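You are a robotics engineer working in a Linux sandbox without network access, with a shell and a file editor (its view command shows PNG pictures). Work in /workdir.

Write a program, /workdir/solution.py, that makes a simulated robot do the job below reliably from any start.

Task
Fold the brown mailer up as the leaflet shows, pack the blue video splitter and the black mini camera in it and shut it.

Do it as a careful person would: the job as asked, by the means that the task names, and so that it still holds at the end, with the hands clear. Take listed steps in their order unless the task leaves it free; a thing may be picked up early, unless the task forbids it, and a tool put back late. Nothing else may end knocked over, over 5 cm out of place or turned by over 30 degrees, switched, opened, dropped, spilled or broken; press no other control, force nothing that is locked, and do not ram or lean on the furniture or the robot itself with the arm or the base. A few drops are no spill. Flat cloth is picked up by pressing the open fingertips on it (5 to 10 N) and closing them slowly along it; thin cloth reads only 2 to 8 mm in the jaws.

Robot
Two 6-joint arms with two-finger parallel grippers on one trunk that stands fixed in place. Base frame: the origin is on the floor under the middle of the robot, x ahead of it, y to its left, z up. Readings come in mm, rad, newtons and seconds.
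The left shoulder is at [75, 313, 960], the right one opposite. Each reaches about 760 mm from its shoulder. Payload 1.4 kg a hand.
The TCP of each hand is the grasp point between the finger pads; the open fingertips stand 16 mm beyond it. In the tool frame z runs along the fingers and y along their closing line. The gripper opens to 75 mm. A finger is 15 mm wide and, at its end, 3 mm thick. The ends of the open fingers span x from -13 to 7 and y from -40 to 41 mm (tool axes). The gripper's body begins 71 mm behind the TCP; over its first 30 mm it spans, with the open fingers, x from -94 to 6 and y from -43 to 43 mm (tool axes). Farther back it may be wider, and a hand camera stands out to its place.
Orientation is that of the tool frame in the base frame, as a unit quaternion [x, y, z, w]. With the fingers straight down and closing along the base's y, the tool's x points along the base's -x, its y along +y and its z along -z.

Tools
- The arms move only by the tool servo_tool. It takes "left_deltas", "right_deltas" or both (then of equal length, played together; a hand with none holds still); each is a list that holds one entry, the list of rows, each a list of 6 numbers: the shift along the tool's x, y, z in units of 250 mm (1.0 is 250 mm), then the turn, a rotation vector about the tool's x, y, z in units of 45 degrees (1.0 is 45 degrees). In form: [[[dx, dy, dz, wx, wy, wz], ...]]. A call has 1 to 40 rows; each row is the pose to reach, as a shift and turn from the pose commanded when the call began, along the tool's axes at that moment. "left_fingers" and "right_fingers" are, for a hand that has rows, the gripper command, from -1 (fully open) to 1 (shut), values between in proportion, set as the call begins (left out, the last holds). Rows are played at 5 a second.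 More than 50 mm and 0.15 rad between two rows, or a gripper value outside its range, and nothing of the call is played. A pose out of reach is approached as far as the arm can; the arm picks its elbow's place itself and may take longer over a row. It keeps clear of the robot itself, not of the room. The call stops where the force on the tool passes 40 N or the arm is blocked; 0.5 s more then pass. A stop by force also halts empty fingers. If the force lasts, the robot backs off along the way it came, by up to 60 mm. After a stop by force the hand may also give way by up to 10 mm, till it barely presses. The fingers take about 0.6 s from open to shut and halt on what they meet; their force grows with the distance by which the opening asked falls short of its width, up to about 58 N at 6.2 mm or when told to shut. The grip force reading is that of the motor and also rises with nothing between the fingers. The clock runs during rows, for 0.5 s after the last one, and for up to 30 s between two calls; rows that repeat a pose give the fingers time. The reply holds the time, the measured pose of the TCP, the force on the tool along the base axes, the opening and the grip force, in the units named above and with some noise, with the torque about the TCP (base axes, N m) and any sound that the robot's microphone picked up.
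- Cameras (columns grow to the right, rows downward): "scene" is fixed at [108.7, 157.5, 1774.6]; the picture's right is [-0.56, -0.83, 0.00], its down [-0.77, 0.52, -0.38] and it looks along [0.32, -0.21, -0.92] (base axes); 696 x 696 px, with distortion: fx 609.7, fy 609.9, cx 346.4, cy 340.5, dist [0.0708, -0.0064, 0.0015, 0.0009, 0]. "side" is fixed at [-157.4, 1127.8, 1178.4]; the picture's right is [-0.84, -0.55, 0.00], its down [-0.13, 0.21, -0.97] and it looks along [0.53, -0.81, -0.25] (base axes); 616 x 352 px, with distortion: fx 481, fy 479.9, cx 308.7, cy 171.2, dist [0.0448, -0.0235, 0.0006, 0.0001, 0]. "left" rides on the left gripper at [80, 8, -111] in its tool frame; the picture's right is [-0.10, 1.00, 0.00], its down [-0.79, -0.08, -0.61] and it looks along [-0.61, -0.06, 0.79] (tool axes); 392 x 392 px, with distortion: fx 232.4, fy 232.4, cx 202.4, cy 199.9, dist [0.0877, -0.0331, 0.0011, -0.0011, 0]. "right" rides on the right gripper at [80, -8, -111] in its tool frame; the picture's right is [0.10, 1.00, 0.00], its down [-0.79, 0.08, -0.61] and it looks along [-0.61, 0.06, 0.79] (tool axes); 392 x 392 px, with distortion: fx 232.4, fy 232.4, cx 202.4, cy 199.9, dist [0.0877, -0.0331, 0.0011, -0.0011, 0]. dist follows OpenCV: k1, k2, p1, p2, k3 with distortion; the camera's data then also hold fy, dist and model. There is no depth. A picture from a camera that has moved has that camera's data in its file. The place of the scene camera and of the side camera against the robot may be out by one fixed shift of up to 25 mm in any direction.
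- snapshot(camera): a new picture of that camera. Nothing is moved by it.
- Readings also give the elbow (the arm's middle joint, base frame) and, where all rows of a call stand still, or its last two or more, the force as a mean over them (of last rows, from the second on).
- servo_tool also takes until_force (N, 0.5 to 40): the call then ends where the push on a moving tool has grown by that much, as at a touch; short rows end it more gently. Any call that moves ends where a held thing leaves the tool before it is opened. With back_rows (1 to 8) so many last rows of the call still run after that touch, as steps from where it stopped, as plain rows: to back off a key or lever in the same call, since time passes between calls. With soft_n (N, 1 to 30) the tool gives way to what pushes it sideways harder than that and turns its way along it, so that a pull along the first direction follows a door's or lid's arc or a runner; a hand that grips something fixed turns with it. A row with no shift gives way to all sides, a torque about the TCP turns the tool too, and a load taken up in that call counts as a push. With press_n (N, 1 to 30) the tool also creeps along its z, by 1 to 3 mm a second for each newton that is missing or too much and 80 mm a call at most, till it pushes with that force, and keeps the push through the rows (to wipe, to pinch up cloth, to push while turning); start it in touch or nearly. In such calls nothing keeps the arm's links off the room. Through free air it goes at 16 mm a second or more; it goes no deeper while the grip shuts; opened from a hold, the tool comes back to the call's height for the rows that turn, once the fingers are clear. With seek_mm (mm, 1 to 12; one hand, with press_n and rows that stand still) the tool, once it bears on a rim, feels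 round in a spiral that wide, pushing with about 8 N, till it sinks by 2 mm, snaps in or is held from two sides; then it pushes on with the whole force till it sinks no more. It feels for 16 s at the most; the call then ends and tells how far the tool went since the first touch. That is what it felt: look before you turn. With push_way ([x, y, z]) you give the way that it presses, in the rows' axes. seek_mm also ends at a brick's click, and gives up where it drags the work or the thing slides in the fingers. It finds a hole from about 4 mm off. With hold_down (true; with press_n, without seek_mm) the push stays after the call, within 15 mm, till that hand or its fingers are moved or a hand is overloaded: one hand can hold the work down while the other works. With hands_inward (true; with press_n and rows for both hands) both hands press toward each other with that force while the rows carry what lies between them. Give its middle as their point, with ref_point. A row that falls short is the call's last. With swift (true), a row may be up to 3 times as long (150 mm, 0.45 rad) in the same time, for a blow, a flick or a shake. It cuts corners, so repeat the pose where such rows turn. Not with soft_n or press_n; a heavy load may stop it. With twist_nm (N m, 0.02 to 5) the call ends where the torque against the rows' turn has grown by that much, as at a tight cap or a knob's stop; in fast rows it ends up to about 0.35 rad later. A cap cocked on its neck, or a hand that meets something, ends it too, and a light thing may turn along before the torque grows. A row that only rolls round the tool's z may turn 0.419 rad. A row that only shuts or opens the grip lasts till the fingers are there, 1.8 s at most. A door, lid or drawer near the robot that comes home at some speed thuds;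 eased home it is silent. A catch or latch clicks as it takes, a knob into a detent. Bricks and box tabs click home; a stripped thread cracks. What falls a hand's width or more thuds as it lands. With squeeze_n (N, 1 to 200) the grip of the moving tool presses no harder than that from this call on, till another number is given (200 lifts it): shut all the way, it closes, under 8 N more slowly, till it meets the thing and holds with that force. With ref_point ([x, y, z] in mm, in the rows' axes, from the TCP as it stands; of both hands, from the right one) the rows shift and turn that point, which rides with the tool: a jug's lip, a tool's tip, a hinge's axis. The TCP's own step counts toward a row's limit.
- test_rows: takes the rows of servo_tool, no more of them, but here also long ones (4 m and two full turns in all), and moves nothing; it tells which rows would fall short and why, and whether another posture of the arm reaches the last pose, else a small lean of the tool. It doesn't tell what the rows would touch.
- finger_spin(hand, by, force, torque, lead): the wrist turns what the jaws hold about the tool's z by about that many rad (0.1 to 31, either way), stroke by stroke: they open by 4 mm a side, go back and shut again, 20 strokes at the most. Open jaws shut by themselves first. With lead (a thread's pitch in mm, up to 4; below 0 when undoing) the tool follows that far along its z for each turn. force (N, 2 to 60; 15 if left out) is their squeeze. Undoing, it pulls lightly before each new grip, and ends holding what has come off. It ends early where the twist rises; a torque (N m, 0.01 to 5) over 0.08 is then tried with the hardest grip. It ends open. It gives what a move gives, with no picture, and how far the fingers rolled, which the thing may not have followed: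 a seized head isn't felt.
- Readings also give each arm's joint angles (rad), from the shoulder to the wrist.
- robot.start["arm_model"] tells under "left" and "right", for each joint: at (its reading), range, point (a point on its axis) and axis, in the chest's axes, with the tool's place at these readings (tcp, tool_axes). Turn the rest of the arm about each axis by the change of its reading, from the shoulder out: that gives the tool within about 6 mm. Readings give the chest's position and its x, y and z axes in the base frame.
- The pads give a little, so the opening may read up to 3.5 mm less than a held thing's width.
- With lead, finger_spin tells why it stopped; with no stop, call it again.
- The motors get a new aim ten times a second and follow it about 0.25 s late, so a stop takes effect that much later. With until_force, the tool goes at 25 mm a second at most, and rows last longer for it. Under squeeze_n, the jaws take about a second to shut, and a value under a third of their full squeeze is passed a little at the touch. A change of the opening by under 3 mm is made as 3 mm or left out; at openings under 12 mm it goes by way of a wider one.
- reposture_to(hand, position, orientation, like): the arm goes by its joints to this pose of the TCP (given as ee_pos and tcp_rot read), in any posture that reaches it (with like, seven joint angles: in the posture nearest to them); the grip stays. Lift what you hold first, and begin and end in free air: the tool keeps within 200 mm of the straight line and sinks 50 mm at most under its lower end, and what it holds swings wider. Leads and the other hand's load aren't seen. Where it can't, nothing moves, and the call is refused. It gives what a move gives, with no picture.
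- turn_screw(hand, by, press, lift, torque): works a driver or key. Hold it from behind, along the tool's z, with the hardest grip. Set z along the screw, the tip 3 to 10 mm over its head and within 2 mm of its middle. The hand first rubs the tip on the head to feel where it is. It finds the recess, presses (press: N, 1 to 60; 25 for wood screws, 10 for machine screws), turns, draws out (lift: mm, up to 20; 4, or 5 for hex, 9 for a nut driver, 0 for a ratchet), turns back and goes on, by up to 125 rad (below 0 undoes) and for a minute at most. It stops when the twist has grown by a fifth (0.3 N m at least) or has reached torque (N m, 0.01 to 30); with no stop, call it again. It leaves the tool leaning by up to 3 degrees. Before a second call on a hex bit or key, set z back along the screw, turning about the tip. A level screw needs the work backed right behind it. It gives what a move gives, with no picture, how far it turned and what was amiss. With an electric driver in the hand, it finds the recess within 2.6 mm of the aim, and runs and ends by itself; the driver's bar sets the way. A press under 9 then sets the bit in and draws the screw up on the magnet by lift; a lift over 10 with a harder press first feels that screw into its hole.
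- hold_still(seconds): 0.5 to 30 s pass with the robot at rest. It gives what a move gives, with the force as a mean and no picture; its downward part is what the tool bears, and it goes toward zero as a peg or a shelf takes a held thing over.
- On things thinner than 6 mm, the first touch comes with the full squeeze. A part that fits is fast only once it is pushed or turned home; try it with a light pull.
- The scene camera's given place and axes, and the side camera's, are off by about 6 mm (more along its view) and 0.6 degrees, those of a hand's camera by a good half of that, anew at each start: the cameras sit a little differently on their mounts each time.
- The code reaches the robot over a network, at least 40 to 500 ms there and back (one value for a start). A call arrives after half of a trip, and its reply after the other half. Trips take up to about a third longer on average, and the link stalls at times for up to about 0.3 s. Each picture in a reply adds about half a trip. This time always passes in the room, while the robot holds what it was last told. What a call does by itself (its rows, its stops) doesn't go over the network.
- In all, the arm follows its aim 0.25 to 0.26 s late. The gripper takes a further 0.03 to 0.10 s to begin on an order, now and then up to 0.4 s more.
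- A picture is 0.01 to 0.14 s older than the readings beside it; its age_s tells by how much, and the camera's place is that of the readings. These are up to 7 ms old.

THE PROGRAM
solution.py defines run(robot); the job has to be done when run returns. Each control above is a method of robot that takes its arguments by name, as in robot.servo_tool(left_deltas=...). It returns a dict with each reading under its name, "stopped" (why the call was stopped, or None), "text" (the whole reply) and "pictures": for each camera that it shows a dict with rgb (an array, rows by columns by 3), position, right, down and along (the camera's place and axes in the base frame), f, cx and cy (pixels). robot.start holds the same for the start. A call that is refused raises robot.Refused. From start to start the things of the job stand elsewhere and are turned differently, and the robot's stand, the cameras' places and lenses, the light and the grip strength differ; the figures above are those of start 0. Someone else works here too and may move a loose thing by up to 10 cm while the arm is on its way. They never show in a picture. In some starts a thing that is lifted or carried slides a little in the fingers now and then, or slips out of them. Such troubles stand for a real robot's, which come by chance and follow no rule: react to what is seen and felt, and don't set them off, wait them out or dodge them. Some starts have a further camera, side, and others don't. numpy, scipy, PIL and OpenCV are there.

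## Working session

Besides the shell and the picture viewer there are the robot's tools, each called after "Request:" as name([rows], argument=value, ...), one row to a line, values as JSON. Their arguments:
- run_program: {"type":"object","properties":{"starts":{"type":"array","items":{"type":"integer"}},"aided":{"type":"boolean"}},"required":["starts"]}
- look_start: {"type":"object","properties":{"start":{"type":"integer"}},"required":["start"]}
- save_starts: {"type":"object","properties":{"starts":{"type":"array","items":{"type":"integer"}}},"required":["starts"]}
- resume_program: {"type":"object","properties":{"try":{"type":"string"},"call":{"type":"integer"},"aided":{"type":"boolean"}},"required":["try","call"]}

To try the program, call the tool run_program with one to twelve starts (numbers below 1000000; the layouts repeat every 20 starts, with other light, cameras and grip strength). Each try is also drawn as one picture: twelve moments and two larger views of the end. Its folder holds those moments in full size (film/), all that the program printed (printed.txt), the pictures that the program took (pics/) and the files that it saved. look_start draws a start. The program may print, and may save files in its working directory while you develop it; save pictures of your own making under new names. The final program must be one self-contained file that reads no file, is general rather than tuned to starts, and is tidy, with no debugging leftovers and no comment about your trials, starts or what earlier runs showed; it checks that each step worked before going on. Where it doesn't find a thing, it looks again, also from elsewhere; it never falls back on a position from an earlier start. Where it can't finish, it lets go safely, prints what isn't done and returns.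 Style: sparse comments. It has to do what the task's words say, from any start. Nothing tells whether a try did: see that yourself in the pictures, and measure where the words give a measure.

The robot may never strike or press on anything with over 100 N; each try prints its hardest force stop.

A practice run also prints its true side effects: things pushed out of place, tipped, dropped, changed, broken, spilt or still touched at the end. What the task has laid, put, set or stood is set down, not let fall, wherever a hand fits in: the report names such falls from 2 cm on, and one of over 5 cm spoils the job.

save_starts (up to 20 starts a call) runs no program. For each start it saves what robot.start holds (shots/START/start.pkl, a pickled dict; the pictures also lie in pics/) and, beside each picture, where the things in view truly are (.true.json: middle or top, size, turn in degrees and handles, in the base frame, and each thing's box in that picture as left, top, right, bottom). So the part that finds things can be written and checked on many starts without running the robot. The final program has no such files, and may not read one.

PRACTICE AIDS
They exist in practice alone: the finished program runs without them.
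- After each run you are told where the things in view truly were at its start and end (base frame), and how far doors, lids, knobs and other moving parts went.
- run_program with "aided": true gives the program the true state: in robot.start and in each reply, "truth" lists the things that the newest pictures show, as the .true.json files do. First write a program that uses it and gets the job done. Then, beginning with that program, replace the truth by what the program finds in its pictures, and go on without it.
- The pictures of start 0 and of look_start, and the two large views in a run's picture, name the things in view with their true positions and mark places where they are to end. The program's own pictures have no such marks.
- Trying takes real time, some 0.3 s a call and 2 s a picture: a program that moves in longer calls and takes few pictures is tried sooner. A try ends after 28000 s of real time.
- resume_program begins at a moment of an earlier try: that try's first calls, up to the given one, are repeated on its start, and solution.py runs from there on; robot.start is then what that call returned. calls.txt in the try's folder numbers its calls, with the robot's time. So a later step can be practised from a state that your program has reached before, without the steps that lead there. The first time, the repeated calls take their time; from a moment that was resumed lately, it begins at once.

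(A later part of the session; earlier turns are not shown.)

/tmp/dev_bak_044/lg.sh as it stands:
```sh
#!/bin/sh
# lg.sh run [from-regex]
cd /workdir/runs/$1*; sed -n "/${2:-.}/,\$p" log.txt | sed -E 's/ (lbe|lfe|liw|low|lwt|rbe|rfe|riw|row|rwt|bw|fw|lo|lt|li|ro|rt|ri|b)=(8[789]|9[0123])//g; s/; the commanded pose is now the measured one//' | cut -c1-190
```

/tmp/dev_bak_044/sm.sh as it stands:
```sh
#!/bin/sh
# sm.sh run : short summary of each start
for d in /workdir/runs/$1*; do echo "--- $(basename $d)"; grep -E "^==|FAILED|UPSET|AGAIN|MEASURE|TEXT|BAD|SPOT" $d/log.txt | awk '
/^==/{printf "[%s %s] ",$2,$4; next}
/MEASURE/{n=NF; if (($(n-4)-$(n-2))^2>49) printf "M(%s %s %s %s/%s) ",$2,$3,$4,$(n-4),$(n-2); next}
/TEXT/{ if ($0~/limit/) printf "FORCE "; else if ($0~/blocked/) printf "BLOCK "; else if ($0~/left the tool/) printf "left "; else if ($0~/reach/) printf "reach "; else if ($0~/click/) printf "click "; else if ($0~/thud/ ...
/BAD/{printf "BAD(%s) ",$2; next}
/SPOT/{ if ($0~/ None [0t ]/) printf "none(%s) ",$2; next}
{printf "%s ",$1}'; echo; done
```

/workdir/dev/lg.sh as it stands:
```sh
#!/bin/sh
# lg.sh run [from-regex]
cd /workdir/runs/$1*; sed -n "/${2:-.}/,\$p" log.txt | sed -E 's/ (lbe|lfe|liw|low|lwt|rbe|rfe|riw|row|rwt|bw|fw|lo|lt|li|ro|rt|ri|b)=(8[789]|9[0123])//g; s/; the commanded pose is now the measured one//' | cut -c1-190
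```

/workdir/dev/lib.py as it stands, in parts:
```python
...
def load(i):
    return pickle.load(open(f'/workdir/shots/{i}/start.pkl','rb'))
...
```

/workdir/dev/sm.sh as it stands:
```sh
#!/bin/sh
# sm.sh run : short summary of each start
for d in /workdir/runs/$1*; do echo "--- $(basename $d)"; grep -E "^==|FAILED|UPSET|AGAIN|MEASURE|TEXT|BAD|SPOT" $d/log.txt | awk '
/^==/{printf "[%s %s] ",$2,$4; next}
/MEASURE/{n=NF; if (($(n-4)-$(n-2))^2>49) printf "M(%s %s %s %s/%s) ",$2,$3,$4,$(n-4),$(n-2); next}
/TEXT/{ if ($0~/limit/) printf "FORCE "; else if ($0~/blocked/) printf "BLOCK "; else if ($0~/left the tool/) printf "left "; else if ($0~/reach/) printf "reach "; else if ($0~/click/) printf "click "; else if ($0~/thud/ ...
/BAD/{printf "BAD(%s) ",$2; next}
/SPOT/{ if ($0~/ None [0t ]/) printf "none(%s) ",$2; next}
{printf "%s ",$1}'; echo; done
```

View /workdir/start0/pics/000_scene.png

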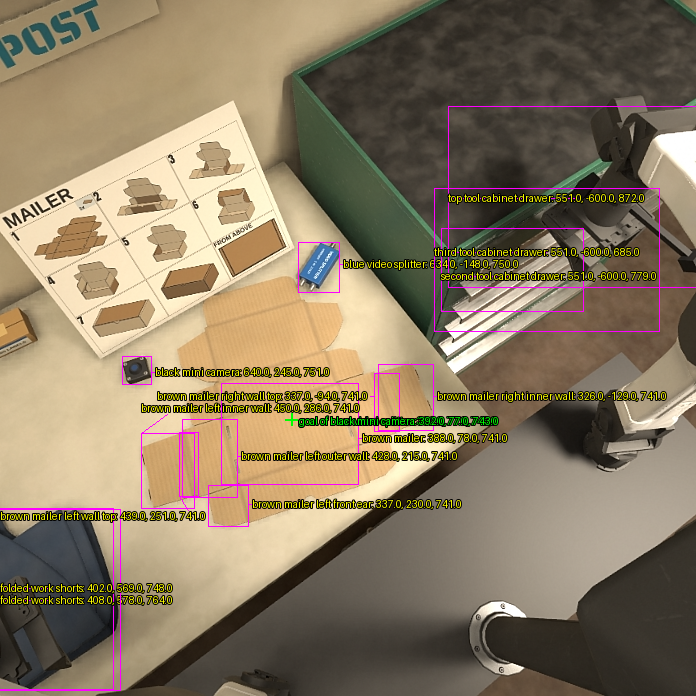

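```bash
cd /workdir && sh dev/sm.sh 044; echo; sh dev/lg.sh 044_start315 "== hold" | head -50
```

```text
--- 044_start312
[survey 0] [clearC 10] [clearS 15] [earR 16] [earL 29] [square 41] [front 74] [fears 84] [hold 108] [sides 130] M(left left outer 24/nan) FORCE click M(right right outer 23/nan) click [splitter 182] none(scene) [camera 199] none(scene) [wings 216] [flap 235] [tuckw 248] AGAIN [shut 265] AGAIN M(scene lid 87 87/nan) [end 291] 
--- 044_start313
[survey 0] [clearC 10] AGAIN [clearS 29] [earR 30] [earL 43] [square 55] [front 88] [fears 98] [hold 122] [sides 144] M(left left outer 23/nan) click M(right right outer 24/nan) click BLOCK [splitter 193] none(scene) [camera 212] none(scene) [wings 229] M(right right wing 63/54) [flap 248] [tuckw 261] AGAIN [shut 278] AGAIN M(scene lid 89 89/nan) [end 304] 
--- 044_start314
[survey 0] [clearC 10] AGAIN FAILED [fail 29] UPSET FORCE [end 35] 
--- 044_start315
[survey 0] [clearC 10] [clearS 15] [earR 16] [earL 29] [square 41] [front 74] [fears 84] [hold 108] [sides 130] BLOCK BLOCK BLOCK BLOCK BLOCK BLOCK BLOCK BLOCK BLOCK BLOCK FAILED [fail 181] UPSET [end 188] 
--- 044_start316
[survey 0] [clearC 10] AGAIN [clearS 29] AGAIN [earR 44] [earL 57] [square 69] [front 102] [fears 112] [hold 136] [sides 158] M(left left outer 23/nan) click M(right right outer 24/nan) click [splitter 206] none(scene) [camera 223] none(scene) [wings 240] [flap 259] [tuckw 272] AGAIN [shut 289] AGAIN M(scene lid 90 90/nan) [end 315] 
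--- 044_start317
[survey 0] [clearC 10] AGAIN [clearS 29] AGAIN [earR 41] [earL 54] [square 66] [front 99] FORCE UPSET AGAIN [fears 116] [hold 140] [sides 162] M(left left outer 24/nan) click M(right right outer 24/nan) click [splitter 210] none(scene) AGAIN none(scene) AGAIN none(scene) AGAIN none(scene) AGAIN none(scene) AGAIN none(scene) none(right) AGAIN none(scene) none(right) FAILED [fail 283] UPSET [end 290] 
--- 044_start318
[survey 0] [clearC 10] AGAIN [clearS 29] [earR 30] [earL 43] [square 55] [front 88] [fears 98] [hold 122] [sides 144] M(left left outer 25/nan) click M(right right outer 24/nan) click BLOCK [splitter 193] none(scene) [camera 210] none(scene) [wings 229] [flap 248] M(right flap -0 -0/52) AGAIN UPSET AGAIN FAILED [fail 282] UPSET [end 289] 
--- 044_start319
[survey 0] [clearC 10] [clearS 15] AGAIN [earR 30] [earL 43] [square 55] [front 88] [fears 98] [hold 122] FORCE UPSET AGAIN BAD(left) BAD(left) BAD(scene) BAD(scene) BAD(scene) M(scene back 0 0/41) M(left back 0 0/41) BAD(right) BAD(scene) UPSET BAD(right) BAD(scene) UPSET BAD(right) BAD(scene) UPSET BAD(right) BAD(scene) FAILED [fail 172] UPSET [end 179] 
--- 044_start320
[survey 0] [clearC 10] AGAIN [clearS 29] AGAIN [earR 44] [earL 57] [square 69] [front 102] [fears 112] [hold 136] [sides 158] M(left left outer 24/nan) click M(right right outer 23/nan) click [splitter 206] none(scene) [camera 223] none(scene) [wings 240] [flap 259] [tuckw 272] AGAIN [shut 289] AGAIN M(scene lid 89 89/nan) [end 315] 
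--- 044_start322
[survey 0] [clearC 10] [clearS 15] AGAIN [earR 30] [earL 43] [square 55] [front 88] [fears 98] [hold 122] [sides 144] M(left left outer 24/nan) click M(right right outer 23/nan) click BLOCK [splitter 193] none(scene) BLOCK UPSET BLOCK UPSET FORCE UPSET FORCE UPSET FORCE UPSET AGAIN none(scene) [camera 233] none(scene) [wings 250] [flap 269] [tuckw 282] AGAIN [shut 299] AGAIN M(scene lid 88 88/nan) [end 325] 
--- 044_start328
[survey 0] [clearC 10] AGAIN [clearS 29] [earR 30] [earL 43] [square 57] [front 90] FORCE UPSET AGAIN [fears 107] [hold 131] [sides 153] M(left left outer 24/nan) click M(right right outer 23/nan) click [splitter 201] none(scene) [camera 218] none(scene) [wings 235] [flap 254] [tuckw 267] AGAIN [shut 284] left AGAIN M(scene lid 89 89/nan) [end 312] 
--- 044_start331
[survey 0] [clearC 10] AGAIN [clearS 31] AGAIN [earR 46] [earL 59] [square 71] [front 104] [fears 114] [hold 138] [sides 160] M(left left outer 24/nan) click M(right right outer 24/nan) click [splitter 208] none(scene) [camera 225] none(scene) none(scene) [wings 244] [flap 263] [tuckw 276] AGAIN [shut 293] AGAIN M(scene lid 89 89/nan) [end 319] 

== hold call 108 wall 622
take:2 #109 228s L -105,56,84 e-0,-2,-2 F1,2,1 w44/0 bw=45 l=-1 lfe=94 rfe=94 @427,57,-94
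  see left OK 124 150 pose 422.4,60.6,-92.6 moved -2.0,-0.3,-0.7 f=90 b=46
take:4 #111 230s L -104,56,45 e1,-1,1 F-1,1,1 w44/0 bw=45 lfe=94 rfe=94 @427,57,-94
take:5 #112 232s L -105,55,42 e0,-3,-1 F0,1,2 w2/59 bw=45 lfe=94 rfe=94 @427,57,-94
leave_fron:2 #113 233s R 68,-58,41 e-1,-1,-1 F0,2,3 w2/59 bw=45 lfe=94 rfe=94 @427,57,-94
leave_fron:3 #114 235s R 69,-59,40 e-1,-2,-2 F2,1,1 w45/0 bw=45 lfe=94 rfe=94 @427,57,-94
leave_fron:4 #115 237s R 66,-57,111 e-3,0,-0 F2,-2,-3 w45/0 bw=45 l=-1 lfe=94 rfe=94 @427,57,-94
take:2 #116 241s R 108,51,84 e3,-1,-2 F2,-4,0 w45/0 bw=45 lfe=94 rfe=94 @427,57,-94
  see right OK 132 143 pose 422.8,60.6,-92.1 moved 0.4,-0.0,0.4 f=90 b=46
take:4 #118 243s R 106,58,43 e1,-1,-0 F-2,2,1 w45/0 bw=45 lfe=94 rfe=94 @427,57,-94
take:5 #119 245s R 105,59,43 e-0,1,-1 F-0,-0,1 w2/59 bw=45 lfe=94 rfe=94 @427,57,-94
raise_back:12 #120 248s L -103,30,35 e2,2,5 F0,2,6 w2/58 | R 104,31,37 e-1,2,7 F-1,2,6 w2/59 lfe=94 rfe=94 @419,54,-92 tilt 4
raise_back:15 #121 250s R 107,27,34 e2,-1,3 F-1,0,0 w24/0 bw=53 lfe=94 rfe=94 @402,55,-91
raise_back:17 #122 251s R 106,26,29 e1,-1,-0 F0,-0,-2 w24/0 bw=53 lfe=94 rfe=94 @402,55,-91
raise_back:18 #123 253s R 104,26,29 e-1,-2,-0 F-1,0,-1 w2/59 bw=53 lfe=94 rfe=94 @402,55,-91
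rock:9 #124 257s L -80,-10,28 e-2,0,2 F1,1,4 w2/59 | R 89,-9,151 e1,1,-3 F5,0,0 w2/58 bw=54 low=36 rfe=94 @366,32,-91 tilt 37
rock:10 #125 259s L -98,29,32 e7,1,3 F-1,-2,2 w2/59 | R 112,27,28 e7,-0,-1 F-0,-1,5 w2/60 bw=54 low=15 rfe=94 @404,46,-91
rock:9 #126 263s L -85,-10,152 e3,1,-2 F-2,1,2 w2/60 | R 80,-11,25 e2,-0,-0 F-1,0,4 w2/59 bw=54 low=15 row=36 @367,76,-91 tilt 37
rock:10 #127 265s L -111,28,33 e-6,1,3 F-1,-1,6 w2/59 | R 98,24,29 e-7,-3,0 F0,-2,0 w2/59 bw=53 low=15 row=15 @402,64,-92
hold_back_:10 #128 267s R 98,21,26 e-7,-6,-3 F-0,-1,12 w2/59 bw=53 low=15 row=15 @402,64,-92
leave_ear:4 #129 268s L -108,26,30 e-3,-2,0 F0,-1,2 w35/0 bw=54 low=15 row=15 @402,64,-92
leave_ear:5 #130 270s L -103,-12,99 e2,-3,-0 F1,2,-0 w35/0 bw=54 low=15 row=15 @402,64,-92
== sides call 130 wall 752
side_wall:4 #131 273s L -215,-22,100 e0,-0,0 F0,-3,-0 w60/0 bw=54 low=15 row=15 @402,64,-92
  see left OK 236 264 pose 400.9,67.7,-89.8 moved -9.1,9.9,0.2 f=90 b=83 lbe=86 lo=15 ro=14
  see left OK 236 263 pose 400.2,67.9,-90.0 moved -0.7,0.2,-0.1 f=90 b=81 lbe=86 lo=15 ro=14
  MEASURE left left outer 15 true 15 lead 21.0
lift:7 #133 275s L -228,-13,26 e-2,-1,-2 F1,-2,2 w60/0 bw=54 low=15 row=15 @402,64,-92
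lift:8 #134 280s L -122,-15,120 e5,-3,-2 F-2,-0,-1 w60/1 bw=54 liw=8 low=61 lwt=8 row=15 @402,64,-91
lift:10 #135 282s L -160,-15,142 e-2,-0,1 F0,-0,-2 w60/0 bw=54 low=26 row=15 @402,64,-92
  see left OK 330 436 pose 400.1,66.3,-89.7 moved -0.1,-1.6,0.3 f=90 b=80 lo=25 ro=14
  see left OK 336 435 pose 400.0,66.2,-89.7 moved -0.1,-0.0,-0.0 f=91 b=80 lo=25 ro=14
  MEASURE left left outer 25 true 26 lead 36.1
side_wall:16 #137 289s L -104,35,128 e5,3,2 F-1,1,1 w0/45 bw=54 liw=6 lwt=7 row=15 @402,63,-91
side_wall:18 #138 291s L -78,39,102 e6,5,5 F-3,-1,4 w0/46 bw=54 lbe=94 liw=14 lwt=34 row=15 @402,63,-91
side_wall:19 #139 292s L -107,37,97 e4,3,3 F0,0,-0 w60/0 bw=54 lbe=94 lfe=94 liw=24 lwt=36 row=15 @402,63,-91
side_wall:20 #140 295s L -83,59,65 e17,25,27 F-0,-0,8 w60/0 bw=54 lfe=94 liw=85 lwt=14 row=15 @402,63,-91
side_wall:21 #141 296s L -87,61,66 e14,27,33 F-0,-1,9 w44/10 bw=54 lfe=94 liw=94 lwt=8 row=15 @402,63,-91
lock:6 #142 298s L -101,72,73 e4,38,41 F-1,3,7 w0/36 bw=54 lbe=94 lfe=94 liw=70 low=83 lwt=24 row=15 @404,63,-92
lock:7 #143 299s L -100,71,73 e5,37,41 F-1,3,7 w0/35 bw=54 lbe=94 lfe=94 liw=70 low=83 lwt=24 row=15 @404,63,-92
   TEXT ['stopped in row 8 (left hand): the arm was blocked']
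lock:10 #144 302s L -103,78,76 e0,0,0 F-1,-2,3 w0/36 bw=54 lbe=94 lfe=94 liw=69 low=78 lwt=24 row=15 @407,63,-93
lock:10 #145 304s R 108,32,26 e-5,-4,-3 F-0,-2,12 w2/59 bw=54 lbe=94 lfe=94 liw=72 low=77 lwt=24 row=15 @406,63,-93
   TEXT ['stopped in row 27 (left hand): the arm was blocked']
lock:10 #146 310s L -100,83,75 e0,0,0 F-1,1,1 w0/35 bw=54 lbe=94 lfe=94 liw=71 low=68 lwt=25 row=15 @405,61,-91
lock:11 #147 312s R 108,32,26 e-5,-4,-3 F-1,-0,11 w2/59 bw=54 lbe=94 lfe=94 liw=76 low=66 lwt=26 row=15 @404,61,-91
lock:11 #148 314s L -97,79,70 e3,-5,-9 F1,1,-2 w0/36 bw=54 lfe=94 liw=69 low=69 lwt=24 row=15 @402,60,-90
lock:12 #149 315s L -84,67,68 e21,33,35 F1,5,6 w30/1 bw=54 l=-1 lbe=78 liw=81 low=73 lwt=18 row=15 @396,57,-87
lock:6 #150 317s L -80,65,67 e25,31,35 F2,4,7 w0/44 bw=54 l=-1 lbe=78 liw=80 low=72 lwt=19 row=15 @395,57,-87
```

```bash
cd /workdir && sh dev/lg.sh 044_start319 "== hold" | head -60; echo; sh dev/lg.sh 044_start317 "== clearC" | head -40; sh dev/lg.sh 044_start317 "== splitter" | head -50
```

```text
== hold call 122 wall 599
take:2 #123 233s L -104,56,84 e1,-1,-1 F-1,-1,1 w45/0 bw=45 l=-1 @424,57,-91
  see left OK 126 150 pose 424.2,50.5,-92.1 moved -1.0,0.2,-0.7 f=90 b=46
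take:4 #125 234s L -104,57,43 e1,-0,-1 F-1,-0,1 w45/0 bw=45 @424,57,-91
take:5 #126 236s L -105,54,39 e0,-3,-4 F-1,-3,1 w2/52 bw=45 @424,57,-91
leave_fron:2 #127 238s R 73,-61,39 e1,-2,-2 F0,0,4 w2/51 bw=45 @425,57,-91
leave_fron:3 #128 239s R 73,-61,39 e1,-2,-3 F0,-0,0 w45/0 bw=45 @425,57,-91
leave_fron:4 #129 240s R 71,-60,112 e-0,-2,0 F1,-1,-2 w45/0 bw=45 l=-1 @425,57,-91
take:2 #130 244s R 106,54,82 e1,-1,-3 F3,-6,-1 w45/0 bw=45 @424,57,-91
  see right OK 120 136 pose 424.8,49.4,-91.8 moved 0.6,-1.1,0.3 f=90 b=46
take:4 #132 246s R 106,58,42 e1,-0,-2 F0,-3,1 w45/0 bw=45 @424,57,-91
take:5 #133 248s R 106,58,41 e1,1,-2 F-1,1,2 w2/51 bw=45 @424,56,-90
raise_back:12 #134 251s L -104,27,29 e1,-1,-0 F1,3,1 w2/51 | R 104,31,34 e-1,3,4 F-0,2,2 w2/51 @412,57,-87 tilt 2
raise_back:15 #135 252s R 104,28,34 e-1,0,4 F-1,1,-0 w24/0 @412,57,-87 tilt 2
raise_back:17 #136 253s R 104,28,32 e-1,1,3 F0,-1,-1 w24/0 @412,57,-87 tilt 2
raise_back:18 #137 254s R 105,29,33 e-0,2,3 F1,-2,-0 w2/51 @413,57,-87 tilt 2
rock:9 #138 258s L -81,-14,22 e-3,-3,-4 F1,2,2 w2/50 | R 86,-12,150 e-2,-1,-5 F3,-1,1 w2/52 lfe=94 low=37 @373,39,-86 tilt 37
rock:10 #139 260s L -101,21,28 e4,-6,-1 F-1,-3,4 w2/51 | R 110,29,30 e5,2,1 F2,-3,8 w2/51 lbe=84 low=15 rbe=95 rfe=96 @410,49,-85 tilt 2
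rock:9 #140 264s L -85,-6,157 e2,4,3 F-2,0,3 w2/50 | R 84,3,36 e6,14,11 F2,1,7 w2/51 lbe=86 low=15 rbe=94 rfe=94 row=36 @386,72,-82 tilt 37
   TEXT ['stopped in row 7 (left hand): the force on the tool passed its limit at 40 N (the readings are from after the stop); the commanded pose is now the mea']
rock:10 #141 266s L -109,21,27 e0,0,0 F-1,1,0 w2/51 | R 100,26,30 e0,0,0 F-3,1,1 w2/52 lfe=94 low=15 row=15 @407,62,-86
  UPSET ('left', 'right')
back_off:5 #142 268s L -109,21,27 e-0,-0,0 F-1,1,-0 w30/0 | R 100,26,30 e0,0,-0 F-1,2,0 w30/0 bw=42 low=15 row=14 @406,61,-86 tilt 8
back_off:6 #143 269s L -108,0,49 e1,0,1 F0,2,-1 w30/0 | R 101,4,50 e0,-1,-1 F-2,2,-1 w30/0 bw=42 low=15 row=14 @406,61,-86 tilt 11
back_off:7 #144 271s L -107,0,143 e2,0,3 F-0,-0,-2 w30/0 | R 102,4,139 e1,-1,-1 F0,1,-1 w30/0 bw=41 low=15 row=14 @415,62,-86 tilt 36
  AGAIN hold
  see left BAD 96 258 pose 410.0,53.2,-90.0 moved 0.0,0.0,0.0 f=90 b=38 lo=14
  see left BAD 107 203 pose 410.0,53.2,-90.0 moved 0.0,0.0,0.0 f=90 b=3 lo=14
  see scene BAD 176 462 pose 410.0,53.2,-90.0 moved 0.0,0.0,0.0 f=90 b=3 lo=14
  see scene BAD 186 459 pose 410.0,53.2,-90.0 moved 0.0,0.0,0.0 f=90 b=3 lo=14
  see scene BAD 184 459 pose 410.0,53.2,-90.0 moved 0.0,0.0,0.0 f=90 lo=14
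  MEASURE scene back 0 true 41 lead -2.7
  MEASURE left back 0 true 41 lead -2.7
take:2 #148 278s L -107,96,75 e-2,1,4 F-1,-4,-0 w45/0 bw=41 low=15 row=14 @415,62,-86 tilt 36
  see left OK 77 119 pose 409.0,58.1,-87.6 moved -1.0,4.9,2.4 f=90 b=6 lo=31
take:4 #150 279s L -107,91,29 e-2,-1,-3 F2,3,-0 w45/0 bw=41 l=-0 low=15 row=14 @415,62,-86 tilt 36
take:5 #151 281s L -107,89,27 e-2,-2,-5 F-0,-0,-0 w2/51 bw=41 l=-0 low=15 row=14 @414,67,-87 tilt 36
take:2 #152 284s R 107,84,71 e2,-0,-3 F-0,-0,0 w45/0 bw=41 low=15 row=14 @414,67,-87 tilt 36
  see right BAD 57 98 pose 409.0,58.1,-87.6 moved 0.0,0.0,0.0 f=90 b=6 lo=31
  see scene BAD 122 477 pose 409.0,58.1,-87.6 moved 0.0,0.0,0.0 f=90 b=6 lo=31
  UPSET ('right',)
back_off:5 #155 287s R 107,82,71 e-0,-2,0 F2,-3,-0 w53/0 bw=41 low=15 row=14 @414,67,-87 tilt 36
back_off:6 #156 288s R 107,76,100 e-0,-2,-0 F1,-2,-2 w53/0 bw=41 low=15 row=14 @414,67,-87 tilt 36
back_off:7 #157 290s R 105,77,142 e-2,-1,2 F3,-5,-1 w53/0 bw=41 l=-0 low=15 row=14 @415,67,-87 tilt 36
take:2 #158 292s R 106,82,74 e1,-2,1 F2,-3,0 w45/0 bw=41 low=15 row=14 @415,67,-87 tilt 36
  see right BAD 61 102 pose 409.0,58.1,-87.6 moved 0.0,0.0,0.0 f=90 b=6 lo=31
  see scene BAD 157 471 pose 409.0,58.1,-87.6 moved 0.0,0.0,0.0 f=90 b=6 lo=31
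  UPSET ('right',)
back_off:5 #161 295s R 105,82,75 e-1,0,0 F1,1,-0 w53/0 bw=41 low=15 row=14 @415,67,-87 tilt 36
back_off:6 #162 296s R 106,75,102 e0,-1,-2 F0,-0,-1 w53/0 bw=41 low=15 row=14 @415,67,-87 tilt 36
back_off:7 #163 297s R 104,76,142 e-1,0,2 F5,-9,-2 w53/0 bw=41 l=-0 low=15 row=14 @415,67,-87 tilt 36
take:2 #164 299s R 105,85,73 e-0,1,-0 F1,-1,1 w45/0 bw=41 low=15 row=14 @415,67,-87 tilt 36
  see right BAD 63 109 pose 409.0,58.1,-87.6 moved 0.0,0.0,0.0 f=90 b=6 lo=31
  see scene BAD 129 493 pose 409.0,58.1,-87.6 moved 0.0,0.0,0.0 f=90 b=6 lo=31
  UPSET ('right',)
back_off:5 #167 303s R 104,85,75 e-1,-0,1 F2,-2,0 w53/0 bw=41 low=15 row=14 @415,67,-87 tilt 36
back_off:6 #168 304s R 106,77,100 e1,-2,-3 F-0,1,-1 w53/0 bw=41 low=15 row=14 @415,67,-87 tilt 36
back_off:7 #169 305s R 103,78,140 e-1,-0,0 F2,-4,-1 w53/0 bw=41 l=-0 low=15 row=14 @415,67,-87 tilt 36
take:2 #170 307s R 105,85,74 e0,0,1 F-1,1,2 w45/0 bw=41 low=15 row=14 @415,67,-87 tilt 36
  see right BAD 63 107 pose 409.0,58.1,-87.6 moved 0.0,0.0,0.0 f=90 b=6 lo=31

== clearC call 10 wall 34
route:11 #11 15s L -209,-102,247 e-0,-1,2 F1,1,-2 w75/0 l=-0 @376,7,-82
park:6 #12 18s L -486,-110,245 e-2,1,-0 F1,-1,-1 w75/0 l=-0 @376,7,-82
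route:11 #13 20s R 188,-159,245 e2,-1,0 F0,2,1 w75/0  @376,7,-82
park:6 #14 22s R 448,-247,243 e1,-0,-2 F-1,-1,-2 w75/0  @376,7,-82
  SPOT scene the mini camera  457,233,8 0.87 0.85 0.83 0.51 true [('455,233,751', 6.0, 0)] local -212,109,0
  GRIP room,az,pitch,roll,jaws 19,65,5,0,75
  GRIP room,az,pitch,roll,jaws 33,278,5,0,75
unpark:3 #16 25s L -207,-102,243 e2,-1,-2 F-2,-2,-2 w75/0 l=-0 @376,7,-82
route:11 #17 29s L -204,110,67 e-0,1,-0 F-0,-3,0 w75/0 l=-0 @376,7,-82
  SPOT left the mini camera  460,237,6 0.94 0.92 0.91 0.91 true [('455,233,751', 6.0, 0)] local -216,113,0
pick:17 #19 32s L -215,110,0 e-2,-3,-2 F1,-1,4 w75/0 l=-0 @376,7,-82
pick:18 #20 34s L -215,113,0 e-1,-0,-2 F-1,-0,3 w39/52 l=-0 @376,7,-82
pick:23 #21 35s L -208,111,65 e-0,-1,-2 F0,-0,-3 w39/52 l=-0 @376,7,-82
route:11 #22 40s L -249,181,44 e-0,-1,-1 F-1,-4,-0 w39/52 l=-0 @376,7,-82
put:9 #23 42s L -249,181,1 e-0,-1,1 F0,-3,5 w39/52 l=-0 @376,7,-82
put:12 #24 43s L -248,180,2 e1,-2,-1 F-0,2,-1 w50/0 l=-0 @376,7,-82
put:13 #25 45s L -247,181,55 e1,-1,-1 F0,1,-1 w50/0 l=-0 @376,7,-82
  AGAIN clearC
park:4 #26 46s L -250,178,121 e1,-1,-0 F-0,-2,-1 w50/0 l=-0 @376,7,-82
route:11 #27 49s L -207,-102,246 e2,-2,1 F1,1,1 w75/0 l=-0 @376,7,-82
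park:6 #28 51s L -487,-112,245 e-3,-0,0 F1,-2,-0 w75/0  @376,7,-82
  SPOT scene the mini camera  524,275,63 0.90 0.90 0.88 0.76 true [('523,275,751', -115.0, 0)] local -244,181,0
== clearS call 29 wall 112
  SPOT scene the video splitter  636,-154,74 0.88 0.87 0.85 true [('632,-157,750', -105.0, 0)] local 197,230,0
  GRIP room,az,pitch,roll,jaws 18,205,15,0,75
  GRIP room,az,pitch,roll,jaws 21,102,15,18,75
unpark:3 #31 54s R 183,-157,244 e-4,1,-1 F1,-2,-1 w75/0  @376,7,-82
route:11 #32 58s R 180,212,75 e-0,-1,1 F1,-3,-0 w75/0 l=-0 @376,7,-82
  SPOT right the video splitter  638,-153,77 0.97 0.95 0.84 true [('632,-157,750', -105.0, 0)] local 196,232,0
pick:17 #34 61s R 195,233,14 e0,-1,-1 F-0,-5,2 w75/0 l=-0 @376,7,-82
pick:18 #35 62s R 195,242,21 e0,7,6 F-1,-0,2 w0/35 l=-0 @376,7,-82
pick:22 #36 64s R 195,236,14 e0,2,-0 F1,-1,2 w75/0 l=-0 @376,7,-82
pick:23 #37 66s R 179,213,74 e-1,-0,-0 F-0,3,-0 w75/0 l=-0 @376,7,-82
  AGAIN clearS
park:4 #38 67s R 169,199,137 e-2,0,1 F1,0,-2 w75/0 l=-0 @376,7,-82
route:11 #39 70s R 187,-159,245 e0,-1,0 F0,3,1 w75/0  @376,7,-82
park:6 #40 72s R 449,-246,244 e2,0,-1 F-1,-0,-1 w75/0  @376,7,-82
  SPOT scene the video splitter  681,-148,94 0.87 0.83 0.82 true [('676,-152,750', -86.0, 0)] local 197,276,0
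== earR call 41 wall 154
== splitter call 210 wall 984
  SPOT scene the video splitter boxed None 0.87 0.84 0.83 true [('676,-152,750', -86.0, 0)] local None
  SPOT scene the video splitter  678,-146,95 0.87 0.84 0.82 true [('676,-152,750', -86.0, 0)] local 213,269,0
  GRIP room,az,pitch,roll,jaws -9,123,45,18,75
unpark:3 #213 381s R 257,-159,245 e-3,0,-0 F2,-2,-2 w75/0 l=-0 @408,61,-89
route:11 #214 389s R 180,235,61 e-2,-1,-0 F5,-7,0 w75/0 l=-0 @450,77,-63
  SPOT right the video splitter  677,-139,96 0.96 0.94 true [('676,-152,750', -86.0, 0)] local 205,268,0
pick:17 #216 391s R 195,275,41 e-11,4,23 F-0,-1,8 w75/0 l=-0 @464,63,-57 tilt 10
pick:18 #217 393s R 195,277,41 e-11,5,23 F0,1,8 w0/34 l=-0 @464,62,-57 tilt 11
pick:22 #218 395s R 196,277,40 e-11,6,23 F0,-1,8 w75/0 l=-0 @464,62,-57 tilt 12
pick:23 #219 396s R 175,230,54 e-1,-4,-8 F-3,6,-2 w75/0 l=-0 @458,67,-57
  AGAIN splitter
park:4 #220 398s R 152,207,111 e-2,-1,-0 F5,-5,-1 w75/0 l=-0 @458,67,-57
route:11 #221 403s R 261,-162,245 e0,-2,0 F-0,0,-1 w75/0 l=-0 @458,67,-57
park:6 #222 406s R 530,-212,243 e0,1,-2 F-2,-2,-2 w75/0 @458,67,-57
  SPOT scene the video splitter boxed None 0.87 0.84 0.84 true [('676,-152,750', -86.0, 0)] local None
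  SPOT scene the video splitter  678,-146,94 0.87 0.83 0.82 true [('676,-152,750', -86.0, 0)] local 213,269,0
  GRIP room,az,pitch,roll,jaws -10,122,45,18,75
unpark:3 #225 408s R 257,-160,243 e-3,-0,-2 F2,-2,-3 w75/0 l=-0 @458,67,-57
route:11 #226 416s R 181,236,62 e-2,-1,1 F3,-4,0 w75/0 l=-0 @458,67,-57
  SPOT right the video splitter  676,-139,97 0.95 0.92 true [('676,-152,750', -86.0, 0)] local 205,268,0
pick:17 #228 419s R 197,277,40 e-9,6,23 F1,-3,8 w75/0 l=0 @464,57,-53 tilt 13
pick:18 #229 421s R 196,278,40 e-10,7,22 F2,-1,8 w0/40 l=0 @464,57,-53 tilt 13
pick:22 #230 422s R 196,278,40 e-10,7,22 F1,-1,7 w75/0 l=0 @464,56,-53 tilt 14
pick:23 #231 424s R 175,232,56 e-1,-2,-6 F-5,9,-2 w75/0 l=0 @450,66,-55
  AGAIN splitter
park:4 #232 425s R 152,208,111 e-3,-0,-1 F-4,7,-1 w75/0 l=0 @450,66,-55
route:11 #233 431s R 261,-160,246 e1,-0,1 F-0,0,-1 w75/0 l=0 @450,66,-55
park:6 #234 433s R 531,-213,243 e1,1,-2 F-2,-1,-1 w75/0 @450,66,-55
  SPOT scene the video splitter boxed None 0.88 0.84 0.83 true [('676,-152,750', -86.0, 0)] local None
  SPOT scene the video splitter  678,-146,95 0.87 0.84 0.83 true [('676,-152,750', -86.0, 0)] local 213,269,0
  GRIP room,az,pitch,roll,jaws -10,123,45,18,75
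unpark:3 #237 436s R 258,-160,244 e-3,-0,-1 F2,-2,-2 w75/0 l=0 @450,66,-55
route:11 #238 444s R 180,237,62 e-3,0,1 F3,-4,-1 w75/0 l=0 @450,66,-55
  SPOT right the video splitter  676,-139,96 0.96 0.94 true [('676,-152,750', -86.0, 0)] local 205,268,0
pick:17 #240 447s R 198,278,42 e-8,7,24 F0,-1,8 w75/0 l=0 @463,55,-51 tilt 17
pick:18 #241 449s R 201,280,40 e-5,9,22 F2,-3,8 w0/40 l=0 @464,53,-51 tilt 21
pick:22 #242 450s R 201,280,40 e-5,9,22 F1,1,6 w75/0 l=0 @464,53,-51 tilt 21
pick:23 #243 452s R 176,231,52 e0,-3,-9 F-2,5,-2 w75/0 l=0 @448,64,-53
  AGAIN splitter
park:4 #244 453s R 153,207,111 e-2,-1,-0 F0,1,-1 w75/0 l=0 @448,64,-53
route:11 #245 458s R 260,-160,245 e-0,-0,0 F0,0,-2 w75/0 l=0 @448,64,-53
park:6 #246 461s R 531,-213,244 e1,1,-1 F-2,-0,-1 w75/0 @448,64,-53
  SPOT scene the video splitter boxed None 0.88 0.84 0.84 true [('676,-152,750', -86.0, 0)] local None
  SPOT scene the video splitter  678,-148,95 0.88 0.84 0.83 true [('676,-152,750', -86.0, 0)] local 214,269,0
  GRIP room,az,pitch,roll,jaws -4,123,45,18,75
unpark:3 #249 464s R 257,-159,244 e-4,1,-1 F1,-2,-2 w75/0 l=0 @448,64,-53
route:11 #250 472s R 183,236,63 e-1,0,2 F1,-2,1 w75/0 l=0 @448,64,-53
  SPOT right the video splitter  677,-139,96 0.95 0.94 true [('676,-152,750', -86.0, 0)] local 206,268,0
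pick:17 #252 474s R 204,269,15 e-3,-2,-3 F0,-2,3 w75/0 l=0 @458,56,-51
```

```bash
cd /workdir && for d in runs/043_* runs/044_*; do echo "$(basename $d): $(grep -E 'SPOT scene the video splitter  |GRIP|^pick:18|== splitter|== camera|== clearS' $d/log.txt | awk '/== clearS/{on=1} /== camera/{on=0} on' | sed -E 's/ +SPOT scene the video splitter +([-0-9,]+).*/S(\1)/; s/ +GRIP room,az,pitch,roll,jaws /G/; s/^pick:18.* e([-0-9,]+) F[^ ]* (w[0-9]+).*/[e\1 \2]/; s/== (splitter|clearS).*/|/' | tr '\n' ' ' | cut -c1-260)"; done; cat runs/044_start317/printed.txt | head; ls runs/044_start317
```

```text
043_start300: | S(641,-142,118) G16,205,15,-12,64 G17,118,27,18,64 [e-1,-1,1 w45] S(588,-163,28) | S(585,-160,29) G14,195,15,0,75 [e-1,0,-3 w44] 
043_start301: | S(593,-243,153) | S(585,-250,152) G18,152,15,0,75 [e1,-1,-4 w44] 
043_start302: | S(449,-163,24) G24,205,15,0,75 G19,190,15,0,75 [e0,1,-2 w0] S(549,-177,26) | S(544,-186,26) G17,206,5,-18,64 [e1,-2,-4 w45] 
043_start303: | S(595,-212,26) | S(588,-221,25) G19,205,10,-12,64 [e-1,-1,-3 w45] S(578,-224,26) G14,192,10,0,75 [e-0,3,-5 w44] 
043_start304: | S(682,-168,25) | S(683,-169,26) G13,206,40,0,75 [e1,-3,-3 w44] S(368,-149,-0) G29,180,20,0,75 G29,207,25,0,75 [e-1,-3,-4 w43] 
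043_start305: | S(590,-212,31) | S(587,-215,31) G13,197,15,0,75 [e1,0,-1 w44] 
043_start306: | S(464,-238,14) G24,205,10,0,75 G38,194,10,0,75 [e-2,4,-0 w44] S(565,-207,24) | S(561,-210,24) G34,204,10,0,75 [e-1,1,-3 w44] 
043_start307: | S(534,-194,147) G18,205,15,-6,64 G24,147,21,0,75 [e-1,1,-1 w44] S(593,-196,24) | S(591,-197,24) G25,204,15,-6,64 [e0,-2,-2 w44] 
043_start308: | S(586,-213,172) | S(584,-205,173) G22,173,15,0,75 [e1,-1,-3 w44] 
043_start309: | S(562,-283,169) | S(563,-281,169) G38,169,10,0,75 [e0,2,-1 w44] 
043_start310: | S(504,-165,1) G17,205,15,-12,64 G24,181,27,0,75 [e-0,-1,1 w44] S(591,-162,26) | S(586,-169,25) G13,191,15,0,75 [e1,1,-4 w44] 
043_start311: | S(492,-281,172) G28,205,10,0,75 G38,172,10,0,75 [e0,2,-0 w44] S(558,-249,26) | S(560,-238,27) G38,207,10,0,75 [e-3,3,-1 w44] 
044_start312: | S(560,-146,20) | S(562,-151,20) G15,200,10,0,75 [e-1,2,-2 w43] 
044_start313: | S(637,-294,98) | S(627,-296,98) G16,98,15,12,64 G17,100,10,12,64 [e-0,-1,-1 w45] 
044_start314: 
044_start315: | S(537,-198,137) 
044_start316: | S(542,-214,41) G17,205,15,-6,64 G22,193,21,-6,75 [e-1,2,-0 w44] S(589,-203,29) | S(586,-203,29) G21,195,15,0,75 [e1,2,-1 w44] 
044_start317: | S(636,-154,74) G18,205,15,0,75 G21,102,15,18,75 [e0,7,6 w0] S(681,-148,94) | S(678,-146,95) G-9,123,45,18,75 [e-11,5,23 w0] S(678,-146,94) G-10,122,45,18,75 [e-10,7,22 w0] S(678,-146,95) G-10,123,45,18,75 [e-5,9,22 w0] S(678,-148,95) G-4,123,45,18,75 [e10,-9
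044_start318: | S(586,-234,167) | S(577,-238,166) G19,166,10,0,75 [e-1,3,-5 w44] 
044_start319: | S(600,-202,142) G20,205,15,-6,64 G21,142,21,0,75 [e-0,1,-2 w44] S(594,-201,27) 
044_start320: | S(639,-143,117) G15,205,15,-12,64 G17,117,27,18,64 [e-0,-1,2 w44] S(588,-162,27) | S(587,-157,28) G14,194,15,0,75 [e-1,3,-3 w44] 
044_start322: | S(449,-165,24) G24,205,15,0,75 G21,190,15,0,75 [e-0,0,-3 w43] S(563,-129,25) | S(558,-139,25) G17,205,10,0,75 S(559,-143,24) G17,204,10,0,75 G23,202,25,0,75 G22,202,10,0,75 [e-1,1,0 w43] 
044_start328: | S(586,-212,172) | S(586,-206,172) G21,172,15,0,75 [e-0,-0,-2 w44] 
044_start331: | S(496,-280,169) G29,205,10,0,75 G38,169,10,0,75 [e1,1,0 w44] S(567,-246,30) | S(565,-237,27) G32,207,10,0,75 [e-1,2,-1 w44] 
Stopped at: pack the video splitter. Not done: pack the video splitter, pack the mini camera, fold the wings, fold the flap, tuck the wings in, shut the lid
calls.txt
film
film.png
fit003_scene.png
fit006_left.png
fit010_right.png
fit045_right.png
fit051_right.png
fit054_right.png
fit057_left.png
fit063_left.png
fit066_left.png
fit068_left.png
fit073_right.png
fit095_right.png
fit099_left.png
fit101_left.png
fit105_left.png
fit112_left.png
fit116_left.png
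fit118_left.png
fit124_right.png
fit127_right.png
fit129_right.png
fit137_left.png
fit140_left.png
fit142_left.png
fit149_right.png
fit164_left.png
fit168_left.png
fit187_right.png
fit191_right.png
log.pkl
log.txt
pics
printed.txt
solution.py
state_clearC.pkl
state_clearS.pkl
state_earL.pkl
state_earR.pkl
state_end.pkl
state_fail.pkl
state_fears.pkl
state_front.pkl
state_hold.pkl
state_sides.pkl
state_splitter.pkl
state_square.pkl
state_survey.pkl
```

```bash
cd /workdir && cat dev/dry.py; cat dev/rm.py; python3 - <<'E'
import json,glob
for n in range(20):
    t=json.load(open(glob.glob(f'shots/{n}/pics/*scene.true.json')[0]))
    t=t['things'] if isinstance(t,dict) else t
    print(n,' | '.join(f"{x['name'][:22]} {x['centre'][0]:.0f},{x['centre'][1]:.0f} {x.get('yaw')}" for x in t if 'centre' in x and not x['name'].startswith('brown mailer ') and 'drawer' not in x['name']))
E
```

```text
import sys,os,pickle,numpy as np,json,copy
sys.path.insert(0,'/workdir/dev')
from lib import load,truth
src=open('/workdir/solution.py').read(); G={}
os.makedirs('/tmp/dry_start0',exist_ok=True); os.chdir('/tmp/dry_start0')
exec(src,G); Rot=G['Rot']; ik=G['ik']; fk=G['fk']
PART=['fing','body','cam','wrist','fore','rail']; RAD=np.array([12,45,28,66,45,22.]); SS=np.linspace(0,1,9)[:,None]
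def segs(h,p,R):
    pts=fk(h,ik(h,p+R[:,2]*16,R)[0])[2]; T=lambda *a:p+R@np.array(a,float)
    return np.array([a+(b-a)*SS for a,b in[(T(0,0,8),T(-35,0,-70)),(T(-44,0,-110),T(-44,0,-166)),(T(85,0,-111),T(30,0,-115)),(pts[4],pts[3]),(pts[3],pts[2]),(T(-30,50,-88),T(-30,-50,-88))]])
def gap(l,r):
    d=np.linalg.norm(segs('left',*l)[:,:,None,None]-segs('right',*r)[None,None],axis=-1).min((1,3))-RAD[:,None]-RAD
    i,j=np.unravel_index(d.argmin(),d.shape); return d.min(),PART[i],PART[j]
def _see(self,name,*a,**k):
    if name=='scene' and not hasattr(self,'seen'):
        m=[t for t in self.body.robot.start['truth'] if t['name']=='brown mailer'][0]; self.belief.x[:3]=(*m['centre'][:2],m['yaw']); self.seen=1
    return True
G['Worker'].see=_see; G['Belief'].gauge=lambda *a:True
class Fake:
    Refused=ZeroDivisionError
    def __init__(s,i):
        s.start=load(i%20); s.tr=list(truth(i%20).values()); s.start['truth']=s.tr; s.n=0; s.t=0
        s.P={h:(np.array(s.start[h+'_ee_pos']),Rot.from_quat(s.start[h+'_tcp_rot']).as_matrix()) for h in('left','right')}
    def rep(s):
        r=dict(s.start); r["text"]=""; r["stopped"]=None; r['time_s']=round(s.t,1)
        J=G['JOB'][0]
        for h,a in J.arm.items(): p,R=fk(h,a.q_aim)[:2]; r[h+'_ee_pos']=list(p-R[:,2]*16); r[h+'_tcp_rot']=list(Rot.from_matrix(R).as_quat())
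        return r
    def servo_tool(s,**k):
        s.n+=1; f=sys._getframe(1)
        while f.f_code.co_name in('g','move','_m','_mm','go','<lambda>'): f=f.f_back
        tag=f.f_code.co_name+':'+str(f.f_lineno-f.f_code.co_firstlineno)
        seq={h:[s.P[h]] for h in s.P}
        for h in('left','right'):
            if h+'_deltas' in k:
                p0,R0=s.P[h]; worst=(9,None); plat=999
                for i,row in enumerate(k[h+'_deltas'][0]):
                    p=p0+R0@np.array(row[:3])*250; R=R0@Rot.from_rotvec(np.array(row[3:])*np.pi/4).as_matrix()
                    q,m=ik(h,p+R[:,2]*16,R)
                    if m<worst[0]: worst=(m,i,np.round(q,2),np.round(p))
                    s.P[h]=(p,R); seq[h].append((p,R))
                    c=p+R@(92,0,-120)
                    if 760<c[2]<880: plat=min(plat,c[0]-170)
                if worst[0]<.03: print('  ',tag,h,'margin %.2f'%worst[0],'row',*map(lambda a:np.round(a,2).tolist(),worst[1:]))
                if plat<18: print('  ',tag,h,'platform %.0f'%plat)
                n=len(k[h+'_deltas'][0])
        g=min((gap(seq['left'][min(i,len(seq['left'])-1)],seq['right'][min(i,len(seq['right'])-1)])+(i,) for i in range(1,n+1)))
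        if g[0]<8: print('  ',tag,'arms %.0f'%g[0],*g[1:],'of',n)
        s.t+=n*.2+.8
        return s.rep()
    def snapshot(s,camera): return s.rep()|{'pictures':{camera:s.start['pictures'][camera]}}
    def hold_still(s,seconds): s.t+=seconds; return s.rep()
for i in map(int,sys.argv[1:]):
    d=f'/tmp/dry_start{i}'; os.makedirs(d,exist_ok=True); os.chdir(d); open('log.txt','w'); G['JOB'].clear()
    f=Fake(i); G['run'](f); print('start',i,'time',round(f.t),'calls',f.n)
exec(''.join(open('/workdir/dev/'+f).read() for f in 'p0_head.py p1_arm.py p2_eye.py p3_base.py p4_fold.py p5_pack.py p6_lid.py'.split()))
np.set_printoptions(precision=2,suppress=True,linewidth=200)
J=Closer.__new__(Closer); J.belief=Belief()
def worst(h,p,O,X=(375,400,425),Y=(-15,45,105),A=(-97,-90,-83)):
    o=[]
    for x in X:
        w=(9,)
        for y,a in product(Y,A):
            J.belief.x[POSE]=x,y,a; q,m=ik(h,*J.world(p,O)[:2]); k=np.minimum(q-LOW,HIGH-q).argmin(); w=min(w,(m,k+1,y,a))
        o.append('%5.2f j%d y%d a%d'%w)
    return ' | '.join(o)
if __name__=='__main__':
    for lean in (0,12,20,28):
        for out in (40,30):
            for back in (0,65):
                O=rx(lean)@stance('left',90,0,out); p=HINGE+LID*Z+(-52,0,33)
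                print(lean,out,back,worst('left',p-back*O[:,2],O))
    for a in ((0,20),(-4,40),(-12,60),(-20,80),(-28,100),(-33,113),(0,54,60)): print(a,worst('left',*J.flap_pose(*a)[:2]))
0 brown mailer 388,78 -107.0 | blue video splitter 634,-148 117.0 | black mini camera 640,245 -14.0 | folded work shorts 408,578 -89.0 | folded work shorts 402,569 -91.0
1 brown mailer 391,34 -120.0 | blue video splitter 596,-238 -26.0 | black mini camera 642,243 -34.0 | folded work shorts 408,478 -89.0 | folded work shorts 402,469 -91.0
2 brown mailer 278,110 -84.0 | blue video splitter 457,-160 -155.0 | black mini camera 500,337 -38.0 | folded work shorts 358,578 -89.0 | folded work shorts 352,569 -91.0
3 brown mailer 355,16 -100.0 | blue video splitter 595,-207 -154.0 | black mini camera 574,293 -54.0 | folded work shorts 408,528 -89.0 | folded work shorts 402,519 -91.0
4 brown mailer 441,12 -61.0 | blue video splitter 674,-166 27.0 | black mini camera 668,292 23.0 | folded work shorts 458,528 -89.0 | folded work shorts 452,519 -91.0
5 brown mailer 359,89 -111.0 | blue video splitter 594,-208 28.0 | black mini camera 640,243 33.0
6 brown mailer 325,32 -86.0 | blue video splitter 462,-241 16.0 | black mini camera 497,252 -82.0 | folded work shorts 358,478 -89.0 | folded work shorts 352,469 -91.0
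7 brown mailer 297,14 -108.0 | blue video splitter 528,-193 146.0 | black mini camera 570,252 -87.0 | folded work shorts 358,528 -89.0 | folded work shorts 352,519 -91.0
8 brown mailer 315,52 -102.0 | blue video splitter 575,-218 172.0 | black mini camera 561,218 52.0 | folded work shorts 358,528 -89.0 | folded work shorts 352,519 -91.0
9 brown mailer 308,-63 -76.0 | blue video splitter 556,-280 -16.0 | black mini camera 437,182 137.0
10 brown mailer 321,24 -92.0 | blue video splitter 498,-166 -2.0 | black mini camera 539,335 -146.0 | folded work shorts 358,578 -89.0 | folded work shorts 352,570 -91.0
11 brown mailer 290,-87 -80.0 | blue video splitter 498,-282 -8.0 | black mini camera 403,159 109.0 | folded work shorts 358,428 -89.0 | folded work shorts 352,419 -91.0
12 brown mailer 329,77 -100.0 | blue video splitter 557,-145 21.0 | black mini camera 498,303 96.0 | folded work shorts 358,578 -89.0 | folded work shorts 352,569 -91.0
13 brown mailer 376,4 -97.0 | blue video splitter 643,-294 -82.0 | black mini camera 660,191 100.0 | folded work shorts 408,428 -89.0 | folded work shorts 402,419 -91.0
14 brown mailer 342,9 -75.0 | blue video splitter 620,-124 54.0 | black mini camera 486,288 45.0 | folded work shorts 408,578 -89.0
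15 brown mailer 331,102 -71.0 | blue video splitter 534,-201 -43.0 | black mini camera 622,301 -115.0 | folded work shorts 358,528 -89.0 | folded work shorts 352,519 -91.0
16 brown mailer 378,26 -106.0 | blue video splitter 544,-216 -139.0 | black mini camera 607,178 2.0 | folded work shorts 458,528 -89.0 | folded work shorts 452,519 -91.0
17 brown mailer 376,7 -82.0 | blue video splitter 632,-157 -105.0 | black mini camera 455,233 6.0
18 brown mailer 365,9 -107.0 | blue video splitter 589,-233 -14.0 | black mini camera 626,153 52.0 | folded work shorts 408,478 -89.0 | folded work shorts 402,469 -91.0
19 brown mailer 388,49 -106.0 | blue video splitter 599,-200 143.0 | black mini camera 556,269 23.0 | folded work shorts 408,528 -89.0 | folded work shorts 402,519 -91.0
```

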